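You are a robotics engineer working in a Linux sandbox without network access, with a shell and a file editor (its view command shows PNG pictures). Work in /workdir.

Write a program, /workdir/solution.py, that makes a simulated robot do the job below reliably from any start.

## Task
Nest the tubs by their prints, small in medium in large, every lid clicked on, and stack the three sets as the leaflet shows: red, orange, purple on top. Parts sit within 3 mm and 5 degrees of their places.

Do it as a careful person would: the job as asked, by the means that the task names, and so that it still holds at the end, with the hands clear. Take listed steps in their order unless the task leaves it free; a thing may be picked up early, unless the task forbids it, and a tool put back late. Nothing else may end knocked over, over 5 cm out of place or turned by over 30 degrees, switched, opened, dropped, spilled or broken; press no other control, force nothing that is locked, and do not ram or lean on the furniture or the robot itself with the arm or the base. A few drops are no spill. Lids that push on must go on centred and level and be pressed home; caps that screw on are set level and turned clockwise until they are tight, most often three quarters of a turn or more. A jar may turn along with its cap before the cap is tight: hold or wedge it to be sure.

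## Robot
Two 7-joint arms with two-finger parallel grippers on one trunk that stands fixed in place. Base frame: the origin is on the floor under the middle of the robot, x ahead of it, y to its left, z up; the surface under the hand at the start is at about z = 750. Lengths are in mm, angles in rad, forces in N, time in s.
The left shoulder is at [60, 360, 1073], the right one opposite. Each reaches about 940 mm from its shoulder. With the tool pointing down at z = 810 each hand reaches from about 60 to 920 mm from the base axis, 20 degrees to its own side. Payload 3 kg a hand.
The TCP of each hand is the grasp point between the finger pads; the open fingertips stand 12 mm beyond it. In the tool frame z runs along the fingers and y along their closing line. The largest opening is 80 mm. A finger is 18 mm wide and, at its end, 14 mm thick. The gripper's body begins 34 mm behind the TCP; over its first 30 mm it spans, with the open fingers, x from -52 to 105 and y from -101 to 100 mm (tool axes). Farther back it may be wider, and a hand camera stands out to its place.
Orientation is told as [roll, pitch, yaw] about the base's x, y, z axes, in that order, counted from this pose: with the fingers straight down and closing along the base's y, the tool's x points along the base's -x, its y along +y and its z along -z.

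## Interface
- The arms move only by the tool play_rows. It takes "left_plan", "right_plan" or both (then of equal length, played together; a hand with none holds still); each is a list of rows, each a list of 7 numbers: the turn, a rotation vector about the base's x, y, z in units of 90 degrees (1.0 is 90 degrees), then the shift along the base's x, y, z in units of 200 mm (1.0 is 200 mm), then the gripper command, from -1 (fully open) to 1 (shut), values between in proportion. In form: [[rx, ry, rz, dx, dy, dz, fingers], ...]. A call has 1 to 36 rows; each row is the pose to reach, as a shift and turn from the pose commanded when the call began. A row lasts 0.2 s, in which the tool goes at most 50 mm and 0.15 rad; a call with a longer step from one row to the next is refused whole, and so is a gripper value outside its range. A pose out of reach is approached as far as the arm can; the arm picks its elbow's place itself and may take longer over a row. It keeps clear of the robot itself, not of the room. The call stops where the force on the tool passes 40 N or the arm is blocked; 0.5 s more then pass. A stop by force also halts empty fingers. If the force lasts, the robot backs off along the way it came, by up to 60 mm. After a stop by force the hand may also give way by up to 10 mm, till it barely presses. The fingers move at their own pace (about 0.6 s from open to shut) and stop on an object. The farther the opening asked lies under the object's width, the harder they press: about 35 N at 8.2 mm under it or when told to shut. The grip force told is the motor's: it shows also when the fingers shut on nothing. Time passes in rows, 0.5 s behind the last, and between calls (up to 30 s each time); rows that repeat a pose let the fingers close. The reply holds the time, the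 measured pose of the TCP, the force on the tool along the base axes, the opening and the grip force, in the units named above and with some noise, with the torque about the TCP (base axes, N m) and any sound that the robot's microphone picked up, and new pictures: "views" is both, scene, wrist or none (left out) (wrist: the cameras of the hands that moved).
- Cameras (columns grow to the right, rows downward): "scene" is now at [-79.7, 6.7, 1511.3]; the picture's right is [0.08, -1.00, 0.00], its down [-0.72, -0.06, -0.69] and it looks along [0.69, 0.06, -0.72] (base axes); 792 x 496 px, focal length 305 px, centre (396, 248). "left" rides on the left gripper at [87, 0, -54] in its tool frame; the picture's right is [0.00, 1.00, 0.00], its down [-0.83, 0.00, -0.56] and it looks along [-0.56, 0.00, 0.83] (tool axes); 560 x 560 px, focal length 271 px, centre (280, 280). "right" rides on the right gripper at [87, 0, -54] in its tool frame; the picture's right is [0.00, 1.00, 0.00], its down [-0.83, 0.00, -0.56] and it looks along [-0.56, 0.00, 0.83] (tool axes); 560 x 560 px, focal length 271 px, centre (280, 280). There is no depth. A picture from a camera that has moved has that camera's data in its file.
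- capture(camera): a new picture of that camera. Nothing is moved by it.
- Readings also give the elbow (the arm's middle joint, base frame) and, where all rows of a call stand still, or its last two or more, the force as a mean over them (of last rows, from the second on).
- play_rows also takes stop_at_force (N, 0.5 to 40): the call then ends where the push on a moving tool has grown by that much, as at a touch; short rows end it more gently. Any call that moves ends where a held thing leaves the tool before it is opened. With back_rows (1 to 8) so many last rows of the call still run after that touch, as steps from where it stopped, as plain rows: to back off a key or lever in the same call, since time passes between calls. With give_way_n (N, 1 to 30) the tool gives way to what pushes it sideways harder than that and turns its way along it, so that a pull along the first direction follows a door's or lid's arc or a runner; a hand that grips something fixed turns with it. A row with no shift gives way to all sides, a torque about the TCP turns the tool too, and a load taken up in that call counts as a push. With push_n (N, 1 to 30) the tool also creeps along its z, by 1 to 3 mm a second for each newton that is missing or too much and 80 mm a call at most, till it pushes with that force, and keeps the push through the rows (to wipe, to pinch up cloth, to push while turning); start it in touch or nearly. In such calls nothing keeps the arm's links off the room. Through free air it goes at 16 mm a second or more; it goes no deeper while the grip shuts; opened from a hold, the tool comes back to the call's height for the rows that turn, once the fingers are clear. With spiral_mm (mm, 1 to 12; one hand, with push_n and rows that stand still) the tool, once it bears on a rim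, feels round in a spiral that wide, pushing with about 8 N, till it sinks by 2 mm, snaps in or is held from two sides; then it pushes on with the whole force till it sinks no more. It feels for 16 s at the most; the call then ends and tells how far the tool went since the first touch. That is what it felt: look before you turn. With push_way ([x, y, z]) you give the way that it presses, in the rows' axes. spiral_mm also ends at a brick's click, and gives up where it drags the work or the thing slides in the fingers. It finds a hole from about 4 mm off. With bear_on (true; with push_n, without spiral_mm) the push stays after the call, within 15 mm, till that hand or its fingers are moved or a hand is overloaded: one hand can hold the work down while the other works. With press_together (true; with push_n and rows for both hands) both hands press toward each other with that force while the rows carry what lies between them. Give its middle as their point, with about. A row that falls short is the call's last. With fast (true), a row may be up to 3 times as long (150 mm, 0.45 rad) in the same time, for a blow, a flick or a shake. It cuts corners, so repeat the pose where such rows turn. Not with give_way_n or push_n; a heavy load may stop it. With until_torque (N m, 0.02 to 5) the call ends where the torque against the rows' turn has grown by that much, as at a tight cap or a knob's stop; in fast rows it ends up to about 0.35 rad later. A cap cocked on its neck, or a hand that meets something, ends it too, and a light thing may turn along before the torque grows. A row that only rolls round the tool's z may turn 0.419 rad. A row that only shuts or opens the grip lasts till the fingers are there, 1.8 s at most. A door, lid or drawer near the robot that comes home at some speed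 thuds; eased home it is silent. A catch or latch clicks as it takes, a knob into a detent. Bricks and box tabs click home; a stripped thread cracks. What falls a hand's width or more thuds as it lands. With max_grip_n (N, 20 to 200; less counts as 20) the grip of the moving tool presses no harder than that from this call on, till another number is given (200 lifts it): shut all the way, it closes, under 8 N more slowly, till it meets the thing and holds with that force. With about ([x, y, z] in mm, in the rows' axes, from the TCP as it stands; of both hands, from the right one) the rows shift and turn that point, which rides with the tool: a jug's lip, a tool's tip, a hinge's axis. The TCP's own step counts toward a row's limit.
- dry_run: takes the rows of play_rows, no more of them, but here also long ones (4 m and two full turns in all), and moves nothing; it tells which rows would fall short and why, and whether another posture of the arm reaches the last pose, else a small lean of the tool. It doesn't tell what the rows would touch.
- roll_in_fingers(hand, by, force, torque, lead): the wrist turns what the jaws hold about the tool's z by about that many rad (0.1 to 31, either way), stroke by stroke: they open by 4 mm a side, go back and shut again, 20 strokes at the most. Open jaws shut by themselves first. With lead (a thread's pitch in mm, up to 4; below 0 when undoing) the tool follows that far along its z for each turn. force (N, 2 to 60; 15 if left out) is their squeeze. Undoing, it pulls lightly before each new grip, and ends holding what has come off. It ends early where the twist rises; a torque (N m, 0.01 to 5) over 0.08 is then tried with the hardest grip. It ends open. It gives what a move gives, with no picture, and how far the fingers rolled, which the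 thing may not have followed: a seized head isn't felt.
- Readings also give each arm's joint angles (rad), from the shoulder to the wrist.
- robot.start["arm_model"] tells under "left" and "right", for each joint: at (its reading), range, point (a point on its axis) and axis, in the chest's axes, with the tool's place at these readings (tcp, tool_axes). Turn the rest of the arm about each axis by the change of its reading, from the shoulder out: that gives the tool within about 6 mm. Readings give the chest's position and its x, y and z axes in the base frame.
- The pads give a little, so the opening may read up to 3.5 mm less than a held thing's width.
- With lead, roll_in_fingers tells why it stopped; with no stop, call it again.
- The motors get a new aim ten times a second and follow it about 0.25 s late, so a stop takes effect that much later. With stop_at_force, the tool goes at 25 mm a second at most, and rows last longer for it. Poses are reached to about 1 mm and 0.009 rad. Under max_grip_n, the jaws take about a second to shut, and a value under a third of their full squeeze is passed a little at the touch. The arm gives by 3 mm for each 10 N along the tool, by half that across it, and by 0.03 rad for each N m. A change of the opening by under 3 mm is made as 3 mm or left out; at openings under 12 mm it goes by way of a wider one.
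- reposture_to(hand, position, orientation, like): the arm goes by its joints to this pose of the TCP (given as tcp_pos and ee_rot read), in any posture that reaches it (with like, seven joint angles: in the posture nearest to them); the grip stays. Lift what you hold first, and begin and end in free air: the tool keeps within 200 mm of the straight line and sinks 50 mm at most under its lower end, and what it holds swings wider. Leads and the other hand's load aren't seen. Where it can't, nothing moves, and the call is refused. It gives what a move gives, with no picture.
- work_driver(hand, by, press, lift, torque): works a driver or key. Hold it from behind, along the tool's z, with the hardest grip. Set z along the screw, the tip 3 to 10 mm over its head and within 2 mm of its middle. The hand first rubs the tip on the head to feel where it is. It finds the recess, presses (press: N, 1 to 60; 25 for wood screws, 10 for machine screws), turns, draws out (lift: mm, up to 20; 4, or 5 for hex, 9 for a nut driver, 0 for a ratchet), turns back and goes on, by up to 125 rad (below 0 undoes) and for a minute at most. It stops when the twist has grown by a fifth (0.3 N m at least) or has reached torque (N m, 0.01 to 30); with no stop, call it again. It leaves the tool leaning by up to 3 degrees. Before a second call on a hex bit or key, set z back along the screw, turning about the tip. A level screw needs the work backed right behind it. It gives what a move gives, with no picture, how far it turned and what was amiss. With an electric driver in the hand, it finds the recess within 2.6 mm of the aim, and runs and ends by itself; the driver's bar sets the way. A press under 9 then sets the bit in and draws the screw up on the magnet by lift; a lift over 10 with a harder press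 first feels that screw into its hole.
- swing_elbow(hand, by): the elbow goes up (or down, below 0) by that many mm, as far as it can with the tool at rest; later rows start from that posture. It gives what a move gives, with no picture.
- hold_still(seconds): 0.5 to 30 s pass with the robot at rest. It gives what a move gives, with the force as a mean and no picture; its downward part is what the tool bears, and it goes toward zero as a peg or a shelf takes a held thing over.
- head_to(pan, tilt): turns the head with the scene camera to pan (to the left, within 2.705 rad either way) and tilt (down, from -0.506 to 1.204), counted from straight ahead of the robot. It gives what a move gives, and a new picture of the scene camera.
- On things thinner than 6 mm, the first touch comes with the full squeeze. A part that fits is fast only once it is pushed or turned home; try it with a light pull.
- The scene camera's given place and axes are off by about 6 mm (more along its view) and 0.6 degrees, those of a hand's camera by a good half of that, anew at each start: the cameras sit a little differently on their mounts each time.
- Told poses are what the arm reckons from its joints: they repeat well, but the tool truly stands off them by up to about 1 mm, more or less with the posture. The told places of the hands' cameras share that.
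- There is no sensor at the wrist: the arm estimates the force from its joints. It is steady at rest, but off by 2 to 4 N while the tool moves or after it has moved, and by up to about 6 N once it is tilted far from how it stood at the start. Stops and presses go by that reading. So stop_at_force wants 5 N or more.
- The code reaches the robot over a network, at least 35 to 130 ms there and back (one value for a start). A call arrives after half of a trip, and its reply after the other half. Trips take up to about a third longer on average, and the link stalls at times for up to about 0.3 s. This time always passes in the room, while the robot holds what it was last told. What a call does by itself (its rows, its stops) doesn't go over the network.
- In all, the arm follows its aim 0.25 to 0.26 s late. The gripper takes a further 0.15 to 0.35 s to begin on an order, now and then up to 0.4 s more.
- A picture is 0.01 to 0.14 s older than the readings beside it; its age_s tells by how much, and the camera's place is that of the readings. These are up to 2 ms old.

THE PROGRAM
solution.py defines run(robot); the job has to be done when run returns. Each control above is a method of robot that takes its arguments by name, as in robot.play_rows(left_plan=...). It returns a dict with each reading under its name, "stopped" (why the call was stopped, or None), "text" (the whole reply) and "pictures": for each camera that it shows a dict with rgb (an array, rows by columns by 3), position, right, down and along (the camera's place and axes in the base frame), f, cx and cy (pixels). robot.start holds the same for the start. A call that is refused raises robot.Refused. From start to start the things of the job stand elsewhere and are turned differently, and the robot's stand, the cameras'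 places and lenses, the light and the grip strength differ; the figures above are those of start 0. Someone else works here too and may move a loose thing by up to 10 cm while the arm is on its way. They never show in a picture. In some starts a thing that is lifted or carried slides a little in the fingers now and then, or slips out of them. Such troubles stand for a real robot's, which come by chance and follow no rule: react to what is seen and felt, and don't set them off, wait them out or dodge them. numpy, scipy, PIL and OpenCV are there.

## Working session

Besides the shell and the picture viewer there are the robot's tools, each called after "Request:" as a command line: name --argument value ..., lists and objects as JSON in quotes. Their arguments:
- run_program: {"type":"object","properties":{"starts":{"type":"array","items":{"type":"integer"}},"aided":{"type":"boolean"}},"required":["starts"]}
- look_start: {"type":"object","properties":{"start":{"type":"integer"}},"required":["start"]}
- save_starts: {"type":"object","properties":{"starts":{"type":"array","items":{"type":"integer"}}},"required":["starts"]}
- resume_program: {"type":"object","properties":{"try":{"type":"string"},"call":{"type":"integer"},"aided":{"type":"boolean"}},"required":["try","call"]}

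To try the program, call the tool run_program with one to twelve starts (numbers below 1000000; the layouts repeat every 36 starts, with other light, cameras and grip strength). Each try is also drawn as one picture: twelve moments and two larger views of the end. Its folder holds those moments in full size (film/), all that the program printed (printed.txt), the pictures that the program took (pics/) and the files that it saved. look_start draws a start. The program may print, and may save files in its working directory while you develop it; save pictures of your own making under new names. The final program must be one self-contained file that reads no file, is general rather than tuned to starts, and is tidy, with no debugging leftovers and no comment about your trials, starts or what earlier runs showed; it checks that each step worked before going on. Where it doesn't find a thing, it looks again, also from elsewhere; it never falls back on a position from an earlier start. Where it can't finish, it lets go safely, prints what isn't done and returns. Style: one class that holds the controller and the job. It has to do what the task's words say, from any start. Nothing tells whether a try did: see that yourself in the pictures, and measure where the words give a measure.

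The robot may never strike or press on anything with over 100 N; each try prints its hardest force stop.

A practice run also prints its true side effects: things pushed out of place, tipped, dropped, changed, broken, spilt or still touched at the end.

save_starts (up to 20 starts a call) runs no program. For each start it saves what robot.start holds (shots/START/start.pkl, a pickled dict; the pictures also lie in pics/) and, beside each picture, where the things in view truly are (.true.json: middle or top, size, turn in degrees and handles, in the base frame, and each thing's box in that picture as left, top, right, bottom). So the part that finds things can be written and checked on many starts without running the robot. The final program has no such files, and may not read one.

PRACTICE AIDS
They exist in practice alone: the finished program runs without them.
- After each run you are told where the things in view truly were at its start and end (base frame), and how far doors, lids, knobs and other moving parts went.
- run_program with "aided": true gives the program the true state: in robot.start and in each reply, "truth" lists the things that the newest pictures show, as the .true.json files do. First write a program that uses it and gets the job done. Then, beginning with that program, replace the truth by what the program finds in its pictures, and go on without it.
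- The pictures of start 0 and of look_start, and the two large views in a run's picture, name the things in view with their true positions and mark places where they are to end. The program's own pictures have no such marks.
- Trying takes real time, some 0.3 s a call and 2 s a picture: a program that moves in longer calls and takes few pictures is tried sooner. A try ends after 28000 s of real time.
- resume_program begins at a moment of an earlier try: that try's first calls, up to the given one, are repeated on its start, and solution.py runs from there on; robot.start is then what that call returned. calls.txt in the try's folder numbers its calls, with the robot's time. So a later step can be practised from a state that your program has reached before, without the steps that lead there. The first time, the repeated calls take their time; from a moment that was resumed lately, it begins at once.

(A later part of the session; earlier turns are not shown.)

Request:
run_program --starts '[134,136,183]' --aided true

```text
start 134: the program ran to its end; ended at 1273 s after 950 calls; force stops 0; side effects: none; picture: runs/045_start134/film.png
truly, at the start (base frame, mm): large printed tub middle [840.0, -16.0, 784.0], turned -123.0 degrees; medium printed tub middle [677.0, 84.0, 778.0], turned -90.0 degrees; small printed tub middle [536.0, 234.0, 772.0], turned -31.0 degrees; large orange print tub middle [716.0, 511.0, 789.0], turned -90.0 degrees; medium orange print tub middle [631.0, 369.0, 783.0], turned -90.0 degrees; small orange print tub middle [485.0, 529.0, 777.0], turned -90.0 degrees; large grape print tub middle [714.0, -392.0, 789.0], turned -90.0 degrees; medium grape print tub middle [629.0, -250.0, 783.0], turned -90.0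 degrees; small grape print tub middle [483.0, -410.0, 777.0], turned -90.0 degrees; large lid middle [678.0, 229.0, 755.0], turned -90.0 degrees; medium lid middle [612.0, -119.0, 755.0], turned -90.0 degrees; small lid middle [541.0, 12.0, 755.0], turned -95.0 degrees; large orange lid middle [506.0, 383.0, 760.0], turned -90.0 degrees; medium orange lid middle [592.0, 519.0, 760.0], turned -90.0 degrees; small orange lid middle [734.0, 367.0, 760.0], turned -90.0 degrees; large purple lid middle [504.0, -264.0, 760.0], turned -90.0 degrees
truly, at the end (base frame, mm): large printed tub middle [386.0, -85.0, 784.0], turned -89.0 degrees; medium printed tub middle [387.0, -85.0, 781.0], turned -48.0 degrees; small printed tub middle [386.0, -85.0, 778.0], turned 11.0 degrees; large orange print tub middle [386.0, -85.0, 850.0], turned -101.0 degrees; medium orange print tub middle [386.0, -86.0, 847.0], turned -70.0 degrees; large grape print tub middle [386.0, -85.0, 917.0], turned -15.0 degrees; medium grape print tub middle [387.0, -85.0, 914.0], turned -90.0 degrees; small grape print tub middle [387.0, -85.0, 911.0], turned -1.0 degrees; large lid middle [386.0, -85.0, 816.0], turned -120.0 degrees; large orange lid middle [386.0, -85.0, 882.0], turned -70.0 degrees; large purple lid middle [386.0, -85.0, 948.0], turned -90.0 degrees; medium purple lid middle [387.0, -85.0, 939.0], turned 0.0 degrees; small purple lid middle [387.0, -85.0, 930.0], turned -90.0 degrees; porridge oats box middle [532.0, -590.0, 857.0], turned -63.0 degrees; kitchen scale tare button middle [284.0, 617.0, 769.0], slid to -0.0 (shut 0.0, open 2.0); orange tub tray middle [610.0, 445.0, 756.0], turned -90.0 degrees
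truly, parts that move: kitchen scale tare button slides from 0 (shut) to 2 (open) mm: -0 at the start, -0 to -0 on the way, -0 at the end
The medium red tub is in place, 0.6 mm from its seat.
The small red tub is in place, 0.4 mm from its seat.
The small red lid is in place, 0.4 mm from its seat.
The medium red lid is in place, 0.2 mm from its seat.
The large red lid is in place, 0.0 mm from its seat.
The large orange tub is in place, 0.3 mm from its seat.
The medium orange tub is in place, 1.0 mm from its seat.
The small orange tub is in place, 0.6 mm from its seat.
The small orange lid is in place, 0.4 mm from its seat.
The medium orange lid is in place, 0.5 mm from its seat.
The large orange lid is in place, 0.0 mm from its seat.
The large purple tub is in place, 0.4 mm from its seat.
The medium purple tub is in place, 0.2 mm from its seat.
The small purple tub is in place, 0.5 mm from its seat.
The small purple lid is in place, 0.4 mm from its seat.
The medium purple lid is in place, 0.3 mm from its seat.
The large purple lid is in place, 0.0 mm from its seat.
All three sets are nested, closed and stacked.
calls 950 time 1273.2 cpu 42

start 136: the program ran to its end; ended at 1304 s after 964 calls; force stops 0; side effects: none; picture: runs/045_start136/film.png
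truly, at the start (base frame, mm): large printed tub middle [845.0, -12.0, 784.0], turned -115.0 degrees; medium printed tub middle [693.0, 122.0, 778.0], turned -91.0 degrees; small printed tub middle [543.0, 181.0, 772.0], turned 138.0 degrees; large orange print tub middle [716.0, 561.0, 789.0], turned -90.0 degrees; medium orange print tub middle [631.0, 419.0, 783.0], turned -90.0 degrees; small orange print tub middle [485.0, 579.0, 777.0], turned -90.0 degrees; large grape print tub middle [690.0, -360.0, 789.0], turned -88.0 degrees; medium grape print tub middle [599.0, -222.0, 783.0], turned -88.0 degrees; small grape print tub middle [460.0, -388.0, 777.0], turned -88.0 degrees; large lid middle [690.0, 264.0, 755.0], turned -92.0 degrees; medium lid middle [627.0, -81.0, 755.0], turned -91.0 degrees; small lid middle [567.0, 34.0, 755.0], turned -97.0 degrees; large orange lid middle [506.0, 433.0, 760.0], turned -90.0 degrees; medium orange lid middle [592.0, 569.0, 760.0], turned -90.0 degrees; small orange lid middle [734.0, 417.0, 760.0], turned -90.0 degrees; large purple lid middle [475.0, -241.0, 760.0], turned -88.0 degrees
truly, at the end (base frame, mm): large printed tub middle [367.0, -28.0, 784.0], turned -79.0 degrees; medium printed tub middle [366.0, -28.0, 781.0], turned -47.0 degrees; large orange print tub middle [367.0, -28.0, 850.0], turned -64.0 degrees; medium orange print tub middle [366.0, -29.0, 847.0], turned -71.0 degrees; large grape print tub middle [367.0, -28.0, 917.0], turned -13.0 degrees; medium grape print tub middle [366.0, -28.0, 914.0], turned -87.0 degrees; small grape print tub middle [366.0, -28.0, 911.0], turned 2.0 degrees; large lid middle [367.0, -28.0, 816.0], turned -65.0 degrees; large orange lid middle [367.0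, -28.0, 882.0], turned -69.0 degrees; large purple lid middle [367.0, -28.0, 948.0], turned -89.0 degrees; medium purple lid middle [366.0, -28.0, 939.0], turned 2.0 degrees; small purple lid middle [366.0, -28.0, 930.0], turned -88.0 degrees; porridge oats box middle [532.0, -540.0, 857.0], turned -63.0 degrees; orange tub tray middle [610.0, 495.0, 756.0], turned -90.0 degrees; kitchen scale tare button middle [284.0, 667.0, 769.0], slid to -0.0 (shut 0.0, open 2.0); grape tub tray middle [581.0, -299.0, 756.0], turned -88.0 degrees
truly, parts that move: kitchen scale tare button slides from 0 (shut) to 2 (open) mm: -0 at the start, -0 to -0 on the way, -0 at the end
The medium red tub is in place, 0.6 mm from its seat.
The small red tub is in place, 0.4 mm from its seat.
The small red lid is in place, 0.5 mm from its seat.
The medium red lid is in place, 0.0 mm from its seat.
The large red lid is in place, 0.0 mm from its seat.
The large orange tub is in place, 0.9 mm from its seat.
The medium orange tub is in place, 0.7 mm from its seat.
The small orange tub is in place, 1.3 mm from its seat.
The small orange lid is in place, 0.4 mm from its seat.
The medium orange lid is in place, 0.4 mm from its seat.
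The large orange lid is in place, 0.0 mm from its seat.
The large purple tub is in place, 0.4 mm from its seat.
The medium purple tub is in place, 1.3 mm from its seat.
The small purple tub is in place, 0.5 mm from its seat.
The small purple lid is in place, 0.7 mm from its seat.
The medium purple lid is in place, 0.4 mm from its seat.
The large purple lid is in place, 0.0 mm from its seat.
All three sets are nested, closed and stacked.
calls 964 time 1303.9 cpu 42

start 183: the program ran to its end; ended at 1388 s after 1093 calls; force stops 0; side effects: none; picture: runs/045_start183/film.png
truly, at the start (base frame, mm): large printed tub middle [827.0, -77.0, 784.0], turned 71.0 degrees; medium printed tub middle [738.0, 74.0, 778.0], turned -96.0 degrees; small printed tub middle [594.0, 224.0, 772.0], turned -123.0 degrees; large orange print tub middle [753.0, 510.0, 789.0], turned -90.0 degrees; medium orange print tub middle [669.0, 368.0, 783.0], turned -90.0 degrees; small orange print tub middle [522.0, 526.0, 777.0], turned -90.0 degrees; large grape print tub middle [745.0, -422.0, 789.0], turned -92.0 degrees; medium grape print tub middle [665.0, -277.0, 783.0], turned -92.0 degrees; small grape print tub middle [514.0, -432.0, 777.0], turned -92.0 degrees; large lid middle [746.0, 219.0, 755.0], turned -95.0 degrees; medium lid middle [653.0, -122.0, 755.0], turned -96.0 degrees; small lid middle [605.0, 26.0, 755.0], turned -99.0 degrees; large orange lid middle [544.0, 381.0, 760.0], turned -90.0 degrees; medium orange lid middle [629.0, 517.0, 760.0], turned -90.0 degrees; small orange lid middle [772.0, 366.0, 760.0], turned -90.0 degrees; large purple lid middle [540.0, -287.0, 760.0], turned -92.0 degrees
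truly, at the end (base frame, mm): large printed tub middle [414.0, -71.0, 784.0], turned 147.0 degrees; medium printed tub middle [414.0, -71.0, 781.0], turned -36.0 degrees; small printed tub middle [414.0, -71.0, 778.0], turned -64.0 degrees; large orange print tub middle [414.0, -71.0, 850.0], turned -53.0 degrees; medium orange print tub middle [414.0, -71.0, 847.0], turned -39.0 degrees; large grape print tub middle [414.0, -71.0, 917.0], turned 17.0 degrees; medium grape print tub middle [414.0, -70.0, 914.0], turned -95.0 degrees; small grape print tub middle [414.0, -71.0, 911.0], turned -2.0 degrees; large lid middle [414.0, -71.0, 816.0], turned -54.0 degrees; large orange lid middle [414.0, -71.0, 882.0], turned -38.0 degrees; large purple lid middle [414.0, -71.0, 948.0], turned -90.0 degrees; medium purple lid middle [414.0, -70.0, 939.0], turned -2.0 degrees; small purple lid middle [414.0, -71.0, 930.0], turned -92.0 degrees; porridge oats box middle [582.0, -590.0, 857.0], turned -63.0 degrees; kitchen scale tare button middle [334.0, 617.0, 769.0], slid to -0.0 (shut 0.0, open 2.0); kitchen scale middle [420.0, 672.0, 759.0], turned -90.0 degrees
truly, parts that move: kitchen scale tare button slides from 0 (shut) to 2 (open) mm: -0 at the start, -0 to -0 on the way, -0 at the end
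The medium red tub is in place, 0.5 mm from its seat.
The small red tub is in place, 0.8 mm from its seat.
The small red lid is in place, 0.3 mm from its seat.
The medium red lid is in place, 0.4 mm from its seat.
The large red lid is in place, 0.0 mm from its seat.
The large orange tub is in place, 0.3 mm from its seat.
The medium orange tub is in place, 1.0 mm from its seat.
The small orange tub is in place, 0.7 mm from its seat.
The small orange lid is in place, 0.6 mm from its seat.
The medium orange lid is in place, 0.6 mm from its seat.
The large orange lid is in place, 0.0 mm from its seat.
The large purple tub is in place, 0.1 mm from its seat.
The medium purple tub is in place, 1.0 mm from its seat.
The small purple tub is in place, 0.8 mm from its seat.
The small purple lid is in place, 0.9 mm from its seat.
The medium purple lid is in place, 0.4 mm from its seat.
The large purple lid is in place, 0.0 mm from its seat.
All three sets are nested, closed and stacked.
calls 1093 time 1388.3 cpu 44
```

```bash
cd /workdir && cat mk.sh && ./mk.sh final && wc -l solution.py && python3 -m py_compile solution.py && grep -n -i -E "truth|debug|drop_hook|open\(|imwrite|pickle" solution.py | head -20
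```

```text
#!/bin/bash
cd /workdir
if [ "$1" = final ]; then cat src/a_vision.py src/b_control.py > solution.py; else cat src/a_vision.py src/b_control.py src/z_debug.py > solution.py; fi
python3 -m py_compile solution.py && echo built
built
1002 solution.py
```

```bash
cd /workdir && wc -l src/*.py && sed -n 1,400p src/b_control.py
```

```text
   388 src/a_vision.py
   374 src/a_vision_v024.py
   380 src/a_vision_v028.py
   387 src/a_vision_v032.py
   388 src/a_vision_v035.py
   614 src/b_control.py
   498 src/b_control_v020.py
   552 src/b_control_v024.py
   563 src/b_control_v028.py
   577 src/b_control_v032.py
   593 src/b_control_v035.py
    21 src/x_drop.py
    31 src/x_exp1.py
    74 src/x_exp10.py
    93 src/x_exp11.py
    33 src/x_exp12.py
    35 src/x_exp13.py
    33 src/x_exp14.py
    39 src/x_exp2.py
    32 src/x_exp3.py
     9 src/x_exp4.py
    38 src/x_exp5.py
    46 src/x_exp6.py
    30 src/x_exp7.py
    45 src/x_exp8.py
    44 src/x_exp9.py
    12 src/x_stress.py
    23 src/y_resume.py
    81 src/z_debug.py
  6033 total


# ---------------------------------------------------------------- the controller

class TubStacker:
    """Drives the robot through the leaflet's 18 steps. A step that can't be done raises RuntimeError."""

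    def __init__(self, robot):
        self.robot = robot
        self.reading = robot.start
        self.aim = {hand: self.pose(hand) for hand in SIDES}
        self.opening = {hand: 80.0 for hand in SIDES}
        self.mount = {hand: np.zeros(6) for hand in SIDES}
        self.height_error = {hand: 0.0 for hand in SIDES}   # of the told TCP, as felt on the table
        self.hand = "left"      # the hand at work; the other one is parked
        self.view = None        # the newest picture
        self.held = None
        self.grip_view = None   # the held part as it looked when it was gripped
        self.hang = None        # the held part's foot, from the TCP
        self.trim = np.zeros(3)  # a correction of the held lid's aim, after it has missed its rim
        self.snapped = False    # whether a lid was heard to click
        self.area = None        # the sides of the area known to be free of other things
        self.loose = []         # parts that still lie about
        self.stack = []         # parts in place
        self.steps = [new_part(kind, size, colour) for colour in COLOURS
                      for kind, sizes in (("tub", SIZES), ("lid", SIZES[::-1])) for size in sizes]

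    # ------------------------------------------------------------ moving

    def pose(self, hand):
        return (np.array(self.reading[f"{hand}_tcp_pos"], float),
                Rotation.from_euler("xyz", self.reading[f"{hand}_ee_rot"]))

    @property
    def tcp(self):
        return self.pose(self.hand)[0]

    @property
    def load(self):
        return self.reading[f"{self.hand}_contact_force"][2]

    def move(self, position=None, turn=None, opening=None, step=48.0, rest=0, fingers_first=False, **options):
        """Move the working hand in a straight line, `step` mm a row. Returns whether it was stopped."""
        hand = self.hand
        start, start_turn = self.aim[hand]
        position = start if position is None else position
        turn = start_turn if turn is None else turn
        if opening is not None:
            self.opening[hand] = opening
        shift, swing = position - start, (turn * start_turn.inv()).as_rotvec()
        count = max(np.linalg.norm(shift) / step, np.linalg.norm(swing) / 0.14, 1)
        calls = int(np.ceil(count / 30))
        count = int(np.ceil(count / calls))
        row = np.concatenate([swing / (np.pi / 2), shift / 200]) / (calls * count)
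        rows = [(row * i).tolist() + [1 - self.opening[hand] / 40] for i in range(0 if fingers_first else 1, count + 1)]
        for _ in range(calls):
            self.reading = self.robot.play_rows(**{f"{hand}_plan": rows + rows[-1:] * rest}, **options)
            self.snapped |= "snap" in self.reading["text"]
            if self.reading["stopped"]:
                break
        stopped = bool(self.reading["stopped"])
        astray = np.linalg.norm(self.tcp - position) > 15 and abs(self.load) < 10
        short = stopped or astray or "out of reach" in self.reading["text"]
        self.aim[hand] = self.pose(hand) if short else (position, turn)
        return stopped

    def shift(self, by, **options):
        return self.move(self.aim[self.hand][0] + by, **options)

    def lower_to(self, position, step=5.0, force=8.0):
        """Go down to the position, trimming off the arm's present error, or until something is
        touched. Returns whether it was."""
        error = self.tcp - self.aim[self.hand][0]
        return self.move(position - 0.5 * FLAT * error, step=step, stop_at_force=force)

    def travel(self, position, turn, opening=None):
        """Go up, across and down to the position. Returns whether the hand got there."""
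        start = self.aim[self.hand][0]
        level = max(start[2], min(position[2], HIGH + 40))
        legs = [(start * FLAT + UP * level, None, None)] if level > start[2] + 5 else []
        legs += [(position * FLAT + UP * level, turn, opening)] if level > position[2] + 5 else []
        stopped = any(self.move(*leg) for leg in legs + [(position, turn, opening)])
        return not stopped and np.linalg.norm(self.tcp - position) < 6

    def park(self):
        self.travel(np.array([400.0, SIDES[self.hand] * 450, HIGH + 30]), turned())

    def untwist(self):
        """Bring a twisted upper arm back to its first posture: the arm's errors change with the posture."""
        joints = f"{self.hand}_joint angles"
        if abs(self.reading[joints][2]) > 0.9:
            self.park()
            with contextlib.suppress(self.robot.Refused):
                self.reading = self.robot.reposture_to(hand=self.hand, position=self.tcp.tolist(),
                                                       orientation=[0.0, 0.0, 0.0], like=self.robot.start[joints])
                self.aim[self.hand] = self.pose(self.hand)

    def use(self, hand):
        if hand != self.hand:
            self.park()
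            self.hand = hand

    def use_nearer_hand(self, part):
        self.use(min(SIDES, key=lambda hand: distance(SHOULDERS[hand], part.foot)))

    def grasp_turn(self, part):
        """The yaw at which the gripper's body best clears the other parts and stays over the free area."""
        others = [other for other in self.loose + self.stack if other is not part]

        def cost(yaw):
            points = hand_underside(part.foot + UP * grip_height(part), turned(yaw))
            overhang = (points[:, :2] @ self.area[:, :2].T + self.area[:, 2]).max()
            return 10 * max(0, 14 - clearance(points, others)) + max(0, overhang - 10) + abs(yaw) / 15

        return turned(min(range(-90, 91, 18), key=cost))

    # ------------------------------------------------------------ looking

    def look(self):
        hand = self.hand
        picture = self.robot.capture(camera=hand)["pictures"][hand]
        self.view = make_view(picture, self.mount[hand], *self.pose(hand), self.opening[hand])
        return self.view

    def sight_loose(self, x, y):
        """The loose parts seen from high above a spot, or from as near to it as the hand reaches."""
        out = np.array([x, y]) - SHOULDERS[self.hand]
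        x, y = SHOULDERS[self.hand] + unit(out) * min(np.linalg.norm(out), 740)
        self.travel(np.array([x, y, HIGH]), turned(), 80.0)
        view = self.look()
        for part in self.stack:
            hide(view, hull_points(part, part.foot, 6.0))
        return sight_parts(view)

    def survey(self):
        """Find all 18 parts."""
        seen = []
        for dx, dy in ((0, 0), (-70, 50), (40, -60)):
            for hand, x, y in SURVEY:
                self.use(hand)
                seen += self.sight_loose(x + dx, y + dy)
            self.identify(merge_sightings(seen))
            missing = [name(part) for part in self.steps if part.foot is None]
            if not missing:
                self.loose = list(self.steps)
                corners = [hull_points(part, part.foot)[:, :2] for part in self.loose]
                self.area = ConvexHull(np.vstack(corners + list(SHOULDERS.values()))).equations
                return
        raise RuntimeError("can't find the " + ", ".join(missing))

    def identify(self, found):
        """Give the tubs of each size to the sets, once two of their three prints are plain to see,
        and give each step its part's place."""
        for size in SIZES:
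            tubs = [part for part in found if (part.kind, part.size) == ("tub", size)]
            best = max(itertools.permutations(tubs, len(COLOURS)), default=(), key=lambda order: sum(
                tub.support * (0.5 + share(tub.votes, i)) for i, tub in enumerate(order)))
            if sum(share(tub.votes, i) > 0.6 for i, tub in enumerate(best)) >= 2:
                for tub, colour in zip(best, COLOURS):
                    tub.colour = colour
        for part in self.steps:
            part.foot = next((other.foot for other in found if name(other) == name(part)), None)

    def search(self, part):
        """Find a loose part again: from above its last place, round that, and then all over the table."""
        last = part.foot
        near = [(self.hand, last[0] + x, last[1] + y) for x, y in ((10, 0), (-80, 90), (-80, -90), (70, 0))]
        for hand, x, y in near + list(SURVEY):
            self.use(hand)
            for found in sorted(self.sight_loose(x, y), key=lambda found: distance(found.foot, last)):
                if self.is_same(found, part):
                    part.foot = found.foot
                    return
        raise RuntimeError(f"can't find the {name(part)}")

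    def is_same(self, found, part):
        """Whether a sighting shows this part: by its colour or print, or else by where the others are."""
        if (found.kind, found.size) != (part.kind, part.size):
            return False
        if part.kind == "lid":
            return found.colour == part.colour
        twins = [other for other in self.loose if (other.kind, other.size) == (part.kind, part.size)]
        if any(twin is not part and distance(twin.foot, found.foot) < 25 for twin in twins):
            return False
        if found.votes.max() > 40 + 3 * np.median(found.votes):
            return COLOURS[found.votes.argmax()] == part.colour
        return min(twins, key=lambda twin: distance(twin.foot, found.foot)) is part

    def calibrate(self, base):
        """Find how the working hand's camera sits on its mount, from views all round the base tub."""
        rim = UP * (height(base) - LIP[1])
        for _ in range(3):
            self.untwist()
            self.search(base)
            views, rims = [], []
            for yaw, pitch, beyond, above in CALIBRATION:
                self.move(base.foot + rim + UP * above + turned(yaw).apply(AHEAD * beyond), turned(yaw, pitch))
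                view = self.look()
                foot, support = fit_part(view, base, base.foot, reach=14, depth=14)
                if support > 0.65:
                    views.append(view)
                    rims.append(foot + rim)
            while len(views) >= len(CALIBRATION) - 2:
                mount, misses = solve_mount(views, rims, TABLE + rim[2])
                if misses.max() < 1.0:
                    self.mount[self.hand] = mount
                    return
                del views[misses.argmax()], rims[misses.argmax()]
        raise RuntimeError(f"can't calibrate the {self.hand} camera")

    def measure_loose(self, part):
        """Refine a loose part's place from where the hand is. Returns whether it is seen there."""
        foot, support = fit_part(self.look(), part, part.foot, reach=14, depth=8)
        if support > SEEN:
            part.foot = foot
        return support > SEEN

    def view_stack(self, middle, summit):
        beyond, above = {"tub": (80, 235), "lid": (68, 155)}[self.held.kind] if self.held else (55, 140)
        self.travel(middle * FLAT + AHEAD * beyond + UP * (summit + above), turned())
        view = self.look()
        if self.held:
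            hide(view, hull_points(self.held, view.tcp - UP * grip_height(self.held), 3.0))
        return view

    def find_stack(self, outer, summit):
        """Look down on the stack, and round about if it was moved, and update its place from that of
        its widest top part. Returns the view."""
        for offset in (0, 0, 75, 0, -75, 0, 0):
            view = self.view_stack(outer.foot + AHEAD * offset, summit)
            fits = [fit_part(view, outer, outer.foot, reach=8)]
            if fits[0][1] < SEEN:
                fits = [fit for fit in sightings(view, outer, outer.foot[2]) if distance(fit[0], outer.foot) < 130]
            if fits:
                foot = fits[0][0]
                moved = (foot if outer.kind == "tub" else at_level(view, outer, foot, outer.foot[2])) - outer.foot
                for part in self.stack + [outer] * (outer not in self.stack):
                    part.foot = part.foot + moved
                if offset == 0 and np.linalg.norm(moved) < 12:
                    self.measure_open_tubs(view)
                    return view
        raise RuntimeError("can't find the stack")

    def measure_open_tubs(self, view):
        """Update the places of the inner tubs that have no lid yet."""
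        for tub in self.stack:
            if tub.kind == "tub" and tub.size != "large" and not self.member("lid", tub.size, tub.colour).clicked:
                foot, support = fit_part(view, tub, tub.foot, depth=0)
                if support > 0.7:
                    tub.foot = foot

    def still_held(self):
        """Look whether the held part is still in the fingers, and whether a lid has slid in them."""
        view, part = self.look(), self.held
        if part.kind == "tub":
            return likeness(self.grip_view, view, part) > 0.27
        expected = view.tcp - UP * grip_height(part)
        foot, support = fit_part(view, part, expected, reach=3)
        if support < SEEN or np.linalg.norm(foot - expected) > 8:
            return False
        hang = self.pose(self.hand)[1].inv().apply(foot - view.tcp)
        if support > 0.8 and distance(hang, self.hang) > 2.2:
            self.hang = hang
        elif support > 0.8:
            self.hang[0] = 0.8 * hang[0]    # only this way is the picture surer than the fingers
        return True

    # ------------------------------------------------------------ the base tub

    def choose_site(self, base):
        """A free spot in front of the other parts, within easy reach of both arms."""
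        others = [part for part in self.loose if part is not base]
        front = min(part.foot[0] for part in others)

        def cost(site):
            room = min(distance(site, part.foot) - radius(part) for part in others)
            return 5 * max(0, 175 - room) - site[0] + 0.3 * abs(site[1])

        return min((np.array([x, y, TABLE]) for x in np.arange(front - 100, front + 100, 10)
                    for y in range(-100, 101, 10)), key=cost)

    def pinches(self, base):
        """The ways to pinch the tub's wall, the best first: near a shoulder and clear of the other parts."""
        others, ways = [part for part in self.loose if part is not base], []
        tips = list(itertools.product((-15, 0, 15), (-35, -20, 20, 35), [-FINGERTIP]))
        for hand, swing in itertools.product(SIDES, (0, -35, 35)):
            x, y = base.foot[:2] - SHOULDERS[hand]
            reach, heading = np.hypot(x, y), np.degrees(np.arctan2(y, x)) + swing
            slant = np.interp(reach, (915, 975), (20, 40))
            leaning, upright = (turned(heading, -lean) * turned(90 * SIDES[hand]) for lean in (slant, 7))
            wall = UP * (height(base) - 6) - turned(heading).apply(AHEAD) * (radius(base) - 3.5)
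            points = base.foot + np.vstack([hand_underside(wall, leaning), wall + leaning.apply(tips)])
            cost = reach + 2 * abs(swing) + 200 * (clearance(points, others) < 0)
            ways.append((cost, hand, wall, leaning, upright))
        return [way[1:] for way in sorted(ways, key=lambda way: way[0])]

    def fetch_base(self, base):
        """Bring the large red tub, which stands too far off to be reached from above, to a free spot.
        It is pinched by its near wall, with the hand leaning outward."""
        site, blocked = self.choose_site(base), 0
        for standoff in (100, 75, 125, 85, 110):
            hand, wall, leaning, upright = self.pinches(base)[blocked]
            back = leaning.apply(UP)
            self.use(hand)
            self.travel(base.foot + wall + back * standoff, leaning, 30.0)
            if self.measure_loose(base):
                base.foot = at_level(self.view, base, base.foot, TABLE)
                self.move(base.foot + wall + back * 35)
                if self.move(base.foot + wall, step=5, stop_at_force=8):
                    blocked += 1
                else:
                    self.carry_base(base, site, wall, upright)
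                self.move(opening=28.0, rest=2, max_grip_n=200)
                self.shift(back * 50, step=12)
            self.search(base)
            if distance(base.foot, site) < 40:
                return
        raise RuntimeError(f"can't fetch the {name(base)}")

    def carry_base(self, base, site, wall, turn):
        """Pinch the tub and carry it to the site, just above whatever is in the way."""
        way = np.linspace(base.foot, site, 30)
        level = 18 + max([TABLE + 12] + [top(part) for part in self.loose if part is not base and min(
            distance(place, part.foot) for place in way) < radius(part) + radius(base) + 25])
        self.move(opening=0.0, rest=6, max_grip_n=20)
        for place, pose, step in ((way[2], None, 12), (way[4], turn, 20), (site, turn, 30)):
            pinching = self.reading[f"{self.hand}_grip_width"] > 1.2
            if not pinching or self.move(place * FLAT + UP * level + wall, pose, step=step):
                break
        base.foot = (self.tcp - wall) * FLAT + UP * TABLE
        if self.reading[f"{self.hand}_grip_width"] > 1.2 and not self.lower_to(base.foot + wall + UP * 12):
            self.lower_to(base.foot + wall - UP * 8, step=1.5, force=6)

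    # ------------------------------------------------------------ picking

    def grip(self, part, hover=False):
        """Put the fingers into the part below them and spread them. Returns whether they went in.
        In a lid they feel for the floor of its shallow recess, or with `hover` they stop just above
        it and lift the lid as soon as they hold it."""
        grasp = part.foot + UP * grip_height(part)
        if self.lower_to(grasp + UP * (7 if part.kind == "lid" else 0)):
            return False
        if hover:
            level = TABLE + TRAY + grip_height(part) + self.height_error[self.hand] + HOVER
            self.lower_to(grasp * FLAT + UP * level, step=1.4, force=5)
        elif part.kind == "lid":
            if not self.lower_to(grasp - UP * 6, step=1.4, force=5):
                return False
            if on_table(part):
                self.height_error[self.hand] = np.clip(self.tcp[2] - TABLE - grip_height(part), -1.8, 1.2)
            if part.clicked:
                self.ease_up(0.8)
        if hover:
            self.shift(UP * LIFT, opening=spread(part) + SQUEEZE, step=10, fingers_first=True)
        else:
            self.move(opening=spread(part) + SQUEEZE, rest=2)
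        if part.kind == "lid" and not part.clicked:
            self.hang = -UP * (grip_height(part) + self.height_error[self.hand])
        else:
            self.hang = np.append(GRIP_BIAS[self.hand], part.foot[2] - self.tcp[2])
        self.held, self.trim = part, np.zeros(3)
        return True

    def ease_up(self, by):
        """Rise by at least that much: fingertips that move while they bear on a lid drag it along."""
        level = self.tcp[2] + by
        for step in [by + 0.3] + [0.4] * 8:
            self.shift(UP * step, rest=2)
            if self.tcp[2] >= level:
                return

    def release(self):
        """Let go gently, since a jolt shifts the tubs inside, and draw the fingers out."""
        part, self.held = self.held, None
        if part.kind == "lid" and part.size != "large":
            self.ease_up(0.5)
        self.move(opening=spread(part) - 2.2, rest=2)
        self.shift(UP * 2.5, rest=1)
        self.move(opening=spread(part) - 8, rest=1)
        self.shift(UP * 20, step=8)

    def pick(self, part):
        """Pick up a loose part, wherever it is by now. A lid that is held against a tray can jump away,
        so the first attempts go by sight alone and only the later ones by touch."""
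        for attempt in range(6):
            self.use_nearer_hand(part)
            self.untwist()
            self.travel(part.foot * FLAT + UP * (top(part) + 110), self.grasp_turn(part), spread(part) - 14)
            if self.measure_loose(part):
                self.move(part.foot * FLAT + UP * (top(part) + 45))
                self.lower_to(part.foot * FLAT + UP * (top(part) + 22))
                foot, support = fit_part(self.look(), part, part.foot, depth=0)
                unmoved, by_touch = support > SEEN and distance(foot, part.foot) < 2, attempt >= 3
                hover = part.kind == "lid" and not on_table(part) and not by_touch
                if (unmoved or by_touch) and self.grip(part, hover):
                    self.grip_view = self.look() if part.kind == "tub" else None
                    lifted = part.foot + UP * (grip_height(part) + LIFT)
                    if not self.move(lifted, step=10) and self.still_held():
                        return
                    self.put_back()
```

```bash
cd /workdir && cp solution.py solution_v046_clean.py && sed -n 400,614p src/b_control.py
```

```text
                    self.put_back()
            self.search(part)
        raise RuntimeError(f"can't pick up the {name(part)}")

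    def put_back(self):
        """Set the held part down where it came from."""
        grasp = self.held.foot + UP * grip_height(self.held)
        if distance(self.tcp, grasp) > 20:
            self.travel(grasp * FLAT + UP * (HIGH + 20), self.grasp_turn(self.held))
            self.move(grasp + UP * 80)
        self.lower_to(grasp + UP * 3)
        self.release()

    # ------------------------------------------------------------ placing

    def member(self, kind, size, colour):
        return next(part for part in self.steps if name(part) == name(new_part(kind, size, colour)))

    def outer(self, part):
        """The widest part on top of the stack when this one is added."""
        if (part.kind, part.size) == ("tub", "large"):
            return self.stack[-1]
        return self.member("tub", "large", part.colour)

    def summit(self):
        return max(top(part) for part in self.stack)

    def seat(self, part):
        """Where the part's foot belongs: a tub's in the middle of the part before it, a lid's on its tub.
        An inner lid has to pass the outer tub's rim, and once it is on, its tub is centred by it."""
        tub = self.member("tub", part.size, part.colour)
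        below = self.steps[self.steps.index(tub) - 1]
        if part is tub:
            return below.foot + UP * (LID_FLOOR if below.kind == "lid" else TUB_FLOOR)
        if part.size == "large":
            middle = part.foot if part.clicked else tub.foot
        else:
            room = 0 if part.clicked else radius(below) - radius(part) - 4.5
            middle = below.foot + (tub.foot - below.foot) * room / max(room, distance(tub.foot, below.foot), 1)
        return FLAT * middle + UP * (top(tub) - LID_SKIRT)

    def rest(self, part):
        """How far the held part is above its seat."""
        return (self.tcp + self.hang - self.seat(part))[2]

    def set_down(self, part):
        """Lower the held part until something bears it. Returns whether that is at or near its seat."""
        goal = self.seat(part) - self.hang + self.trim
        touched = self.rest(part) > 12 and self.lower_to(goal + UP * 9)
        touched = touched or self.lower_to(goal - UP * 5, step=1.4, force=6)
        return touched and self.rest(part) < 10

    def bear_down(self, spot, unloaded, force):
        """Push down on the spot, a little harder each time, up to that force or a lid's click."""
        for _ in range(14):
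            if self.snapped or self.load - unloaded > force:
                return
            if self.shift(0.5 * FLAT * (spot - self.tcp) - UP * 2.0, step=1.0):
                return

    def ease_off(self, spot):
        self.move(spot * FLAT + UP * (self.tcp[2] + 0.5), step=4)

    def press_on(self, lid):
        """Press the held lid home. If it rides on the rim instead, the hand's roll tells on which side."""
        spot, turn = self.pose(self.hand)
        self.bear_down(spot, self.load, 30)
        roll = (self.pose(self.hand)[1] * turn.inv()).as_rotvec()[0]
        self.ease_off(spot)
        lid.clicked = self.snapped or self.rest(lid) < 1.2
        if lid.clicked:
            self.hang[:2], self.trim = GRIP_BIAS[self.hand], np.zeros(3)
        elif abs(roll) > 0.01:
            self.trim = self.trim + LEFT * np.sign(roll)

    def twist_in(self):
        """Work the held tub's foot down into a lid's recess. It fits so tightly that it sinks home only at
        some turns, so it is pressed and turned on, by steps, until it stays at its lowest."""
        spot, unloaded, levels = self.tcp, self.load, []
        for yaw in range(4, 69, 4):
            self.bear_down(spot, unloaded, 11)
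            self.ease_off(spot)
            self.move(turn=turned(yaw))
            levels.append(self.tcp[2])
            if yaw >= 24 and levels[-1] < min(levels) + 0.35:
                break
        self.move(turn=turned(yaw - 2))
        self.bear_down(spot, unloaded, 11)
        self.ease_off(spot)

    def centre(self, part):
        """Lift the held part a little and set it down again until it lands in the middle of its seat."""
        for tolerance in (0.5, 0.7, 0.9, 1.2):
            self.shift(UP * 6, step=3)
            self.move((self.seat(part) - self.hang) * FLAT + UP * self.aim[self.hand][0][2], step=3)
            if not self.set_down(part):
                return False
            if distance(self.tcp + self.hang, self.seat(part)) < tolerance:
                break
        return True

    def make_fast(self, part):
        """Finish what setting the part down began. Returns whether it then feels seated."""
        self.snapped = False
        if part.kind == "lid" and not part.clicked:
            self.press_on(part)
            if part.clicked and part.size != "large":
                self.centre(part)
        elif part.kind == "tub" and part.size == "large" and self.rest(part) < 6:
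            self.twist_in()
        return self.rest(part) < 2.5 and (part.kind == "tub" or part.clicked)

    def bring(self, part):
        """Carry the held part to the stack and seat it. Returns whether that worked."""
        for _ in range(4):
            self.find_stack(self.outer(part), self.summit())
            self.travel(self.seat(part) * FLAT + UP * (self.summit() + 12 + grip_height(part)), turned())
            seen = self.still_held()
            if self.set_down(part) and (self.make_fast(part) or part.clicked or part.kind == "tub"):
                return True
            self.shift(UP * 15, step=4)
            if not seen:
                break
        return False

    def leave(self, part):
        """Let go of a part that was set down, and note where it should be."""
        part.foot = FLAT * (self.tcp + self.hang) + UP * (self.seat(part)[2] + max(0, self.rest(part)))
        self.release()

    def inspect(self, part):
        """Look at a part on top of the stack and update its place. Returns whether it is there."""
        outer, summit = self.outer(part), max(self.summit(), top(part))
        before = outer.foot
        covers = (part.kind, part.size) == ("lid", "large")
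        view = self.view_stack(part.foot, summit) if covers else self.find_stack(outer, summit)
        foot, support = fit_part(view, part, part.foot + outer.foot - before, reach=12, depth=6)
        if support < 0.6:
            return False
        level = self.seat(part)[2]
        if foot[2] < level + 2.5:
            part.foot = at_level(view, part, foot, level)
        else:
            part.foot, part.clicked = foot, False
        return True

    def set_again(self, part):
        """Grip a part on top of the stack and seat it once more."""
        self.travel(part.foot * FLAT + UP * (max(self.summit(), top(part)) + 25), turned(), spread(part) - 8)
        if self.grip(part):
            if self.centre(part):
                self.make_fast(part)
            self.leave(part)

    def true_up(self, part):
        """Check a part just set on the stack, and grip and set it again until it sits right.
        Returns False if it isn't on the stack at all."""
        closest = 1.6 if part.kind == "tub" else 1.0 if part.size == "small" else 1.2
        for tolerance in (1.0, 1.1, 1.4, 1.7, 2.0, 2.5):
            if not self.inspect(part):
                return False
            error = np.linalg.norm(part.foot - self.seat(part))
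            if error < max(tolerance, closest) and (part.kind == "tub" or part.clicked):
                print(f"The {name(part)} is in place, {error:.1f} mm from its seat.")
                return True
            self.set_again(part)
        raise RuntimeError(f"can't seat the {name(part)}")

    def add(self, part):
        """One step of the leaflet."""
        for _ in range(4):
            self.pick(part)
            origin = part.foot
            if self.bring(part):
                self.leave(part)
            else:
                self.put_back()
                part.foot = self.seat(part)
            if self.true_up(part):
                self.loose.remove(part)
                self.stack.append(part)
                return
            part.foot, part.clicked = origin, False
            self.search(part)
        raise RuntimeError(f"can't place the {name(part)}")

    # ------------------------------------------------------------ the job

    def start_stack(self, base):
        self.fetch_base(base)
        for hand in sorted(SIDES, key=lambda hand: hand != self.hand):
            self.use(hand)
            self.calibrate(base)
        base.foot = base.foot * FLAT + UP * TABLE
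        self.loose.remove(base)
        self.stack.append(base)

    def run(self):
        try:
            self.survey()
            self.start_stack(self.steps[0])
            for part in self.steps[1:]:
                self.add(part)
        except (RuntimeError, self.robot.Refused) as error:
            print(f"Stopped: {error}. Not in place:", ", ".join(name(part) for part in self.steps[len(self.stack):]))
        else:
            print("All three sets are nested, closed and stacked.")
        with contextlib.suppress(self.robot.Refused):
            if self.held:
                self.put_back()
            self.park()


def run(robot):
    TubStacker(robot).run()
```

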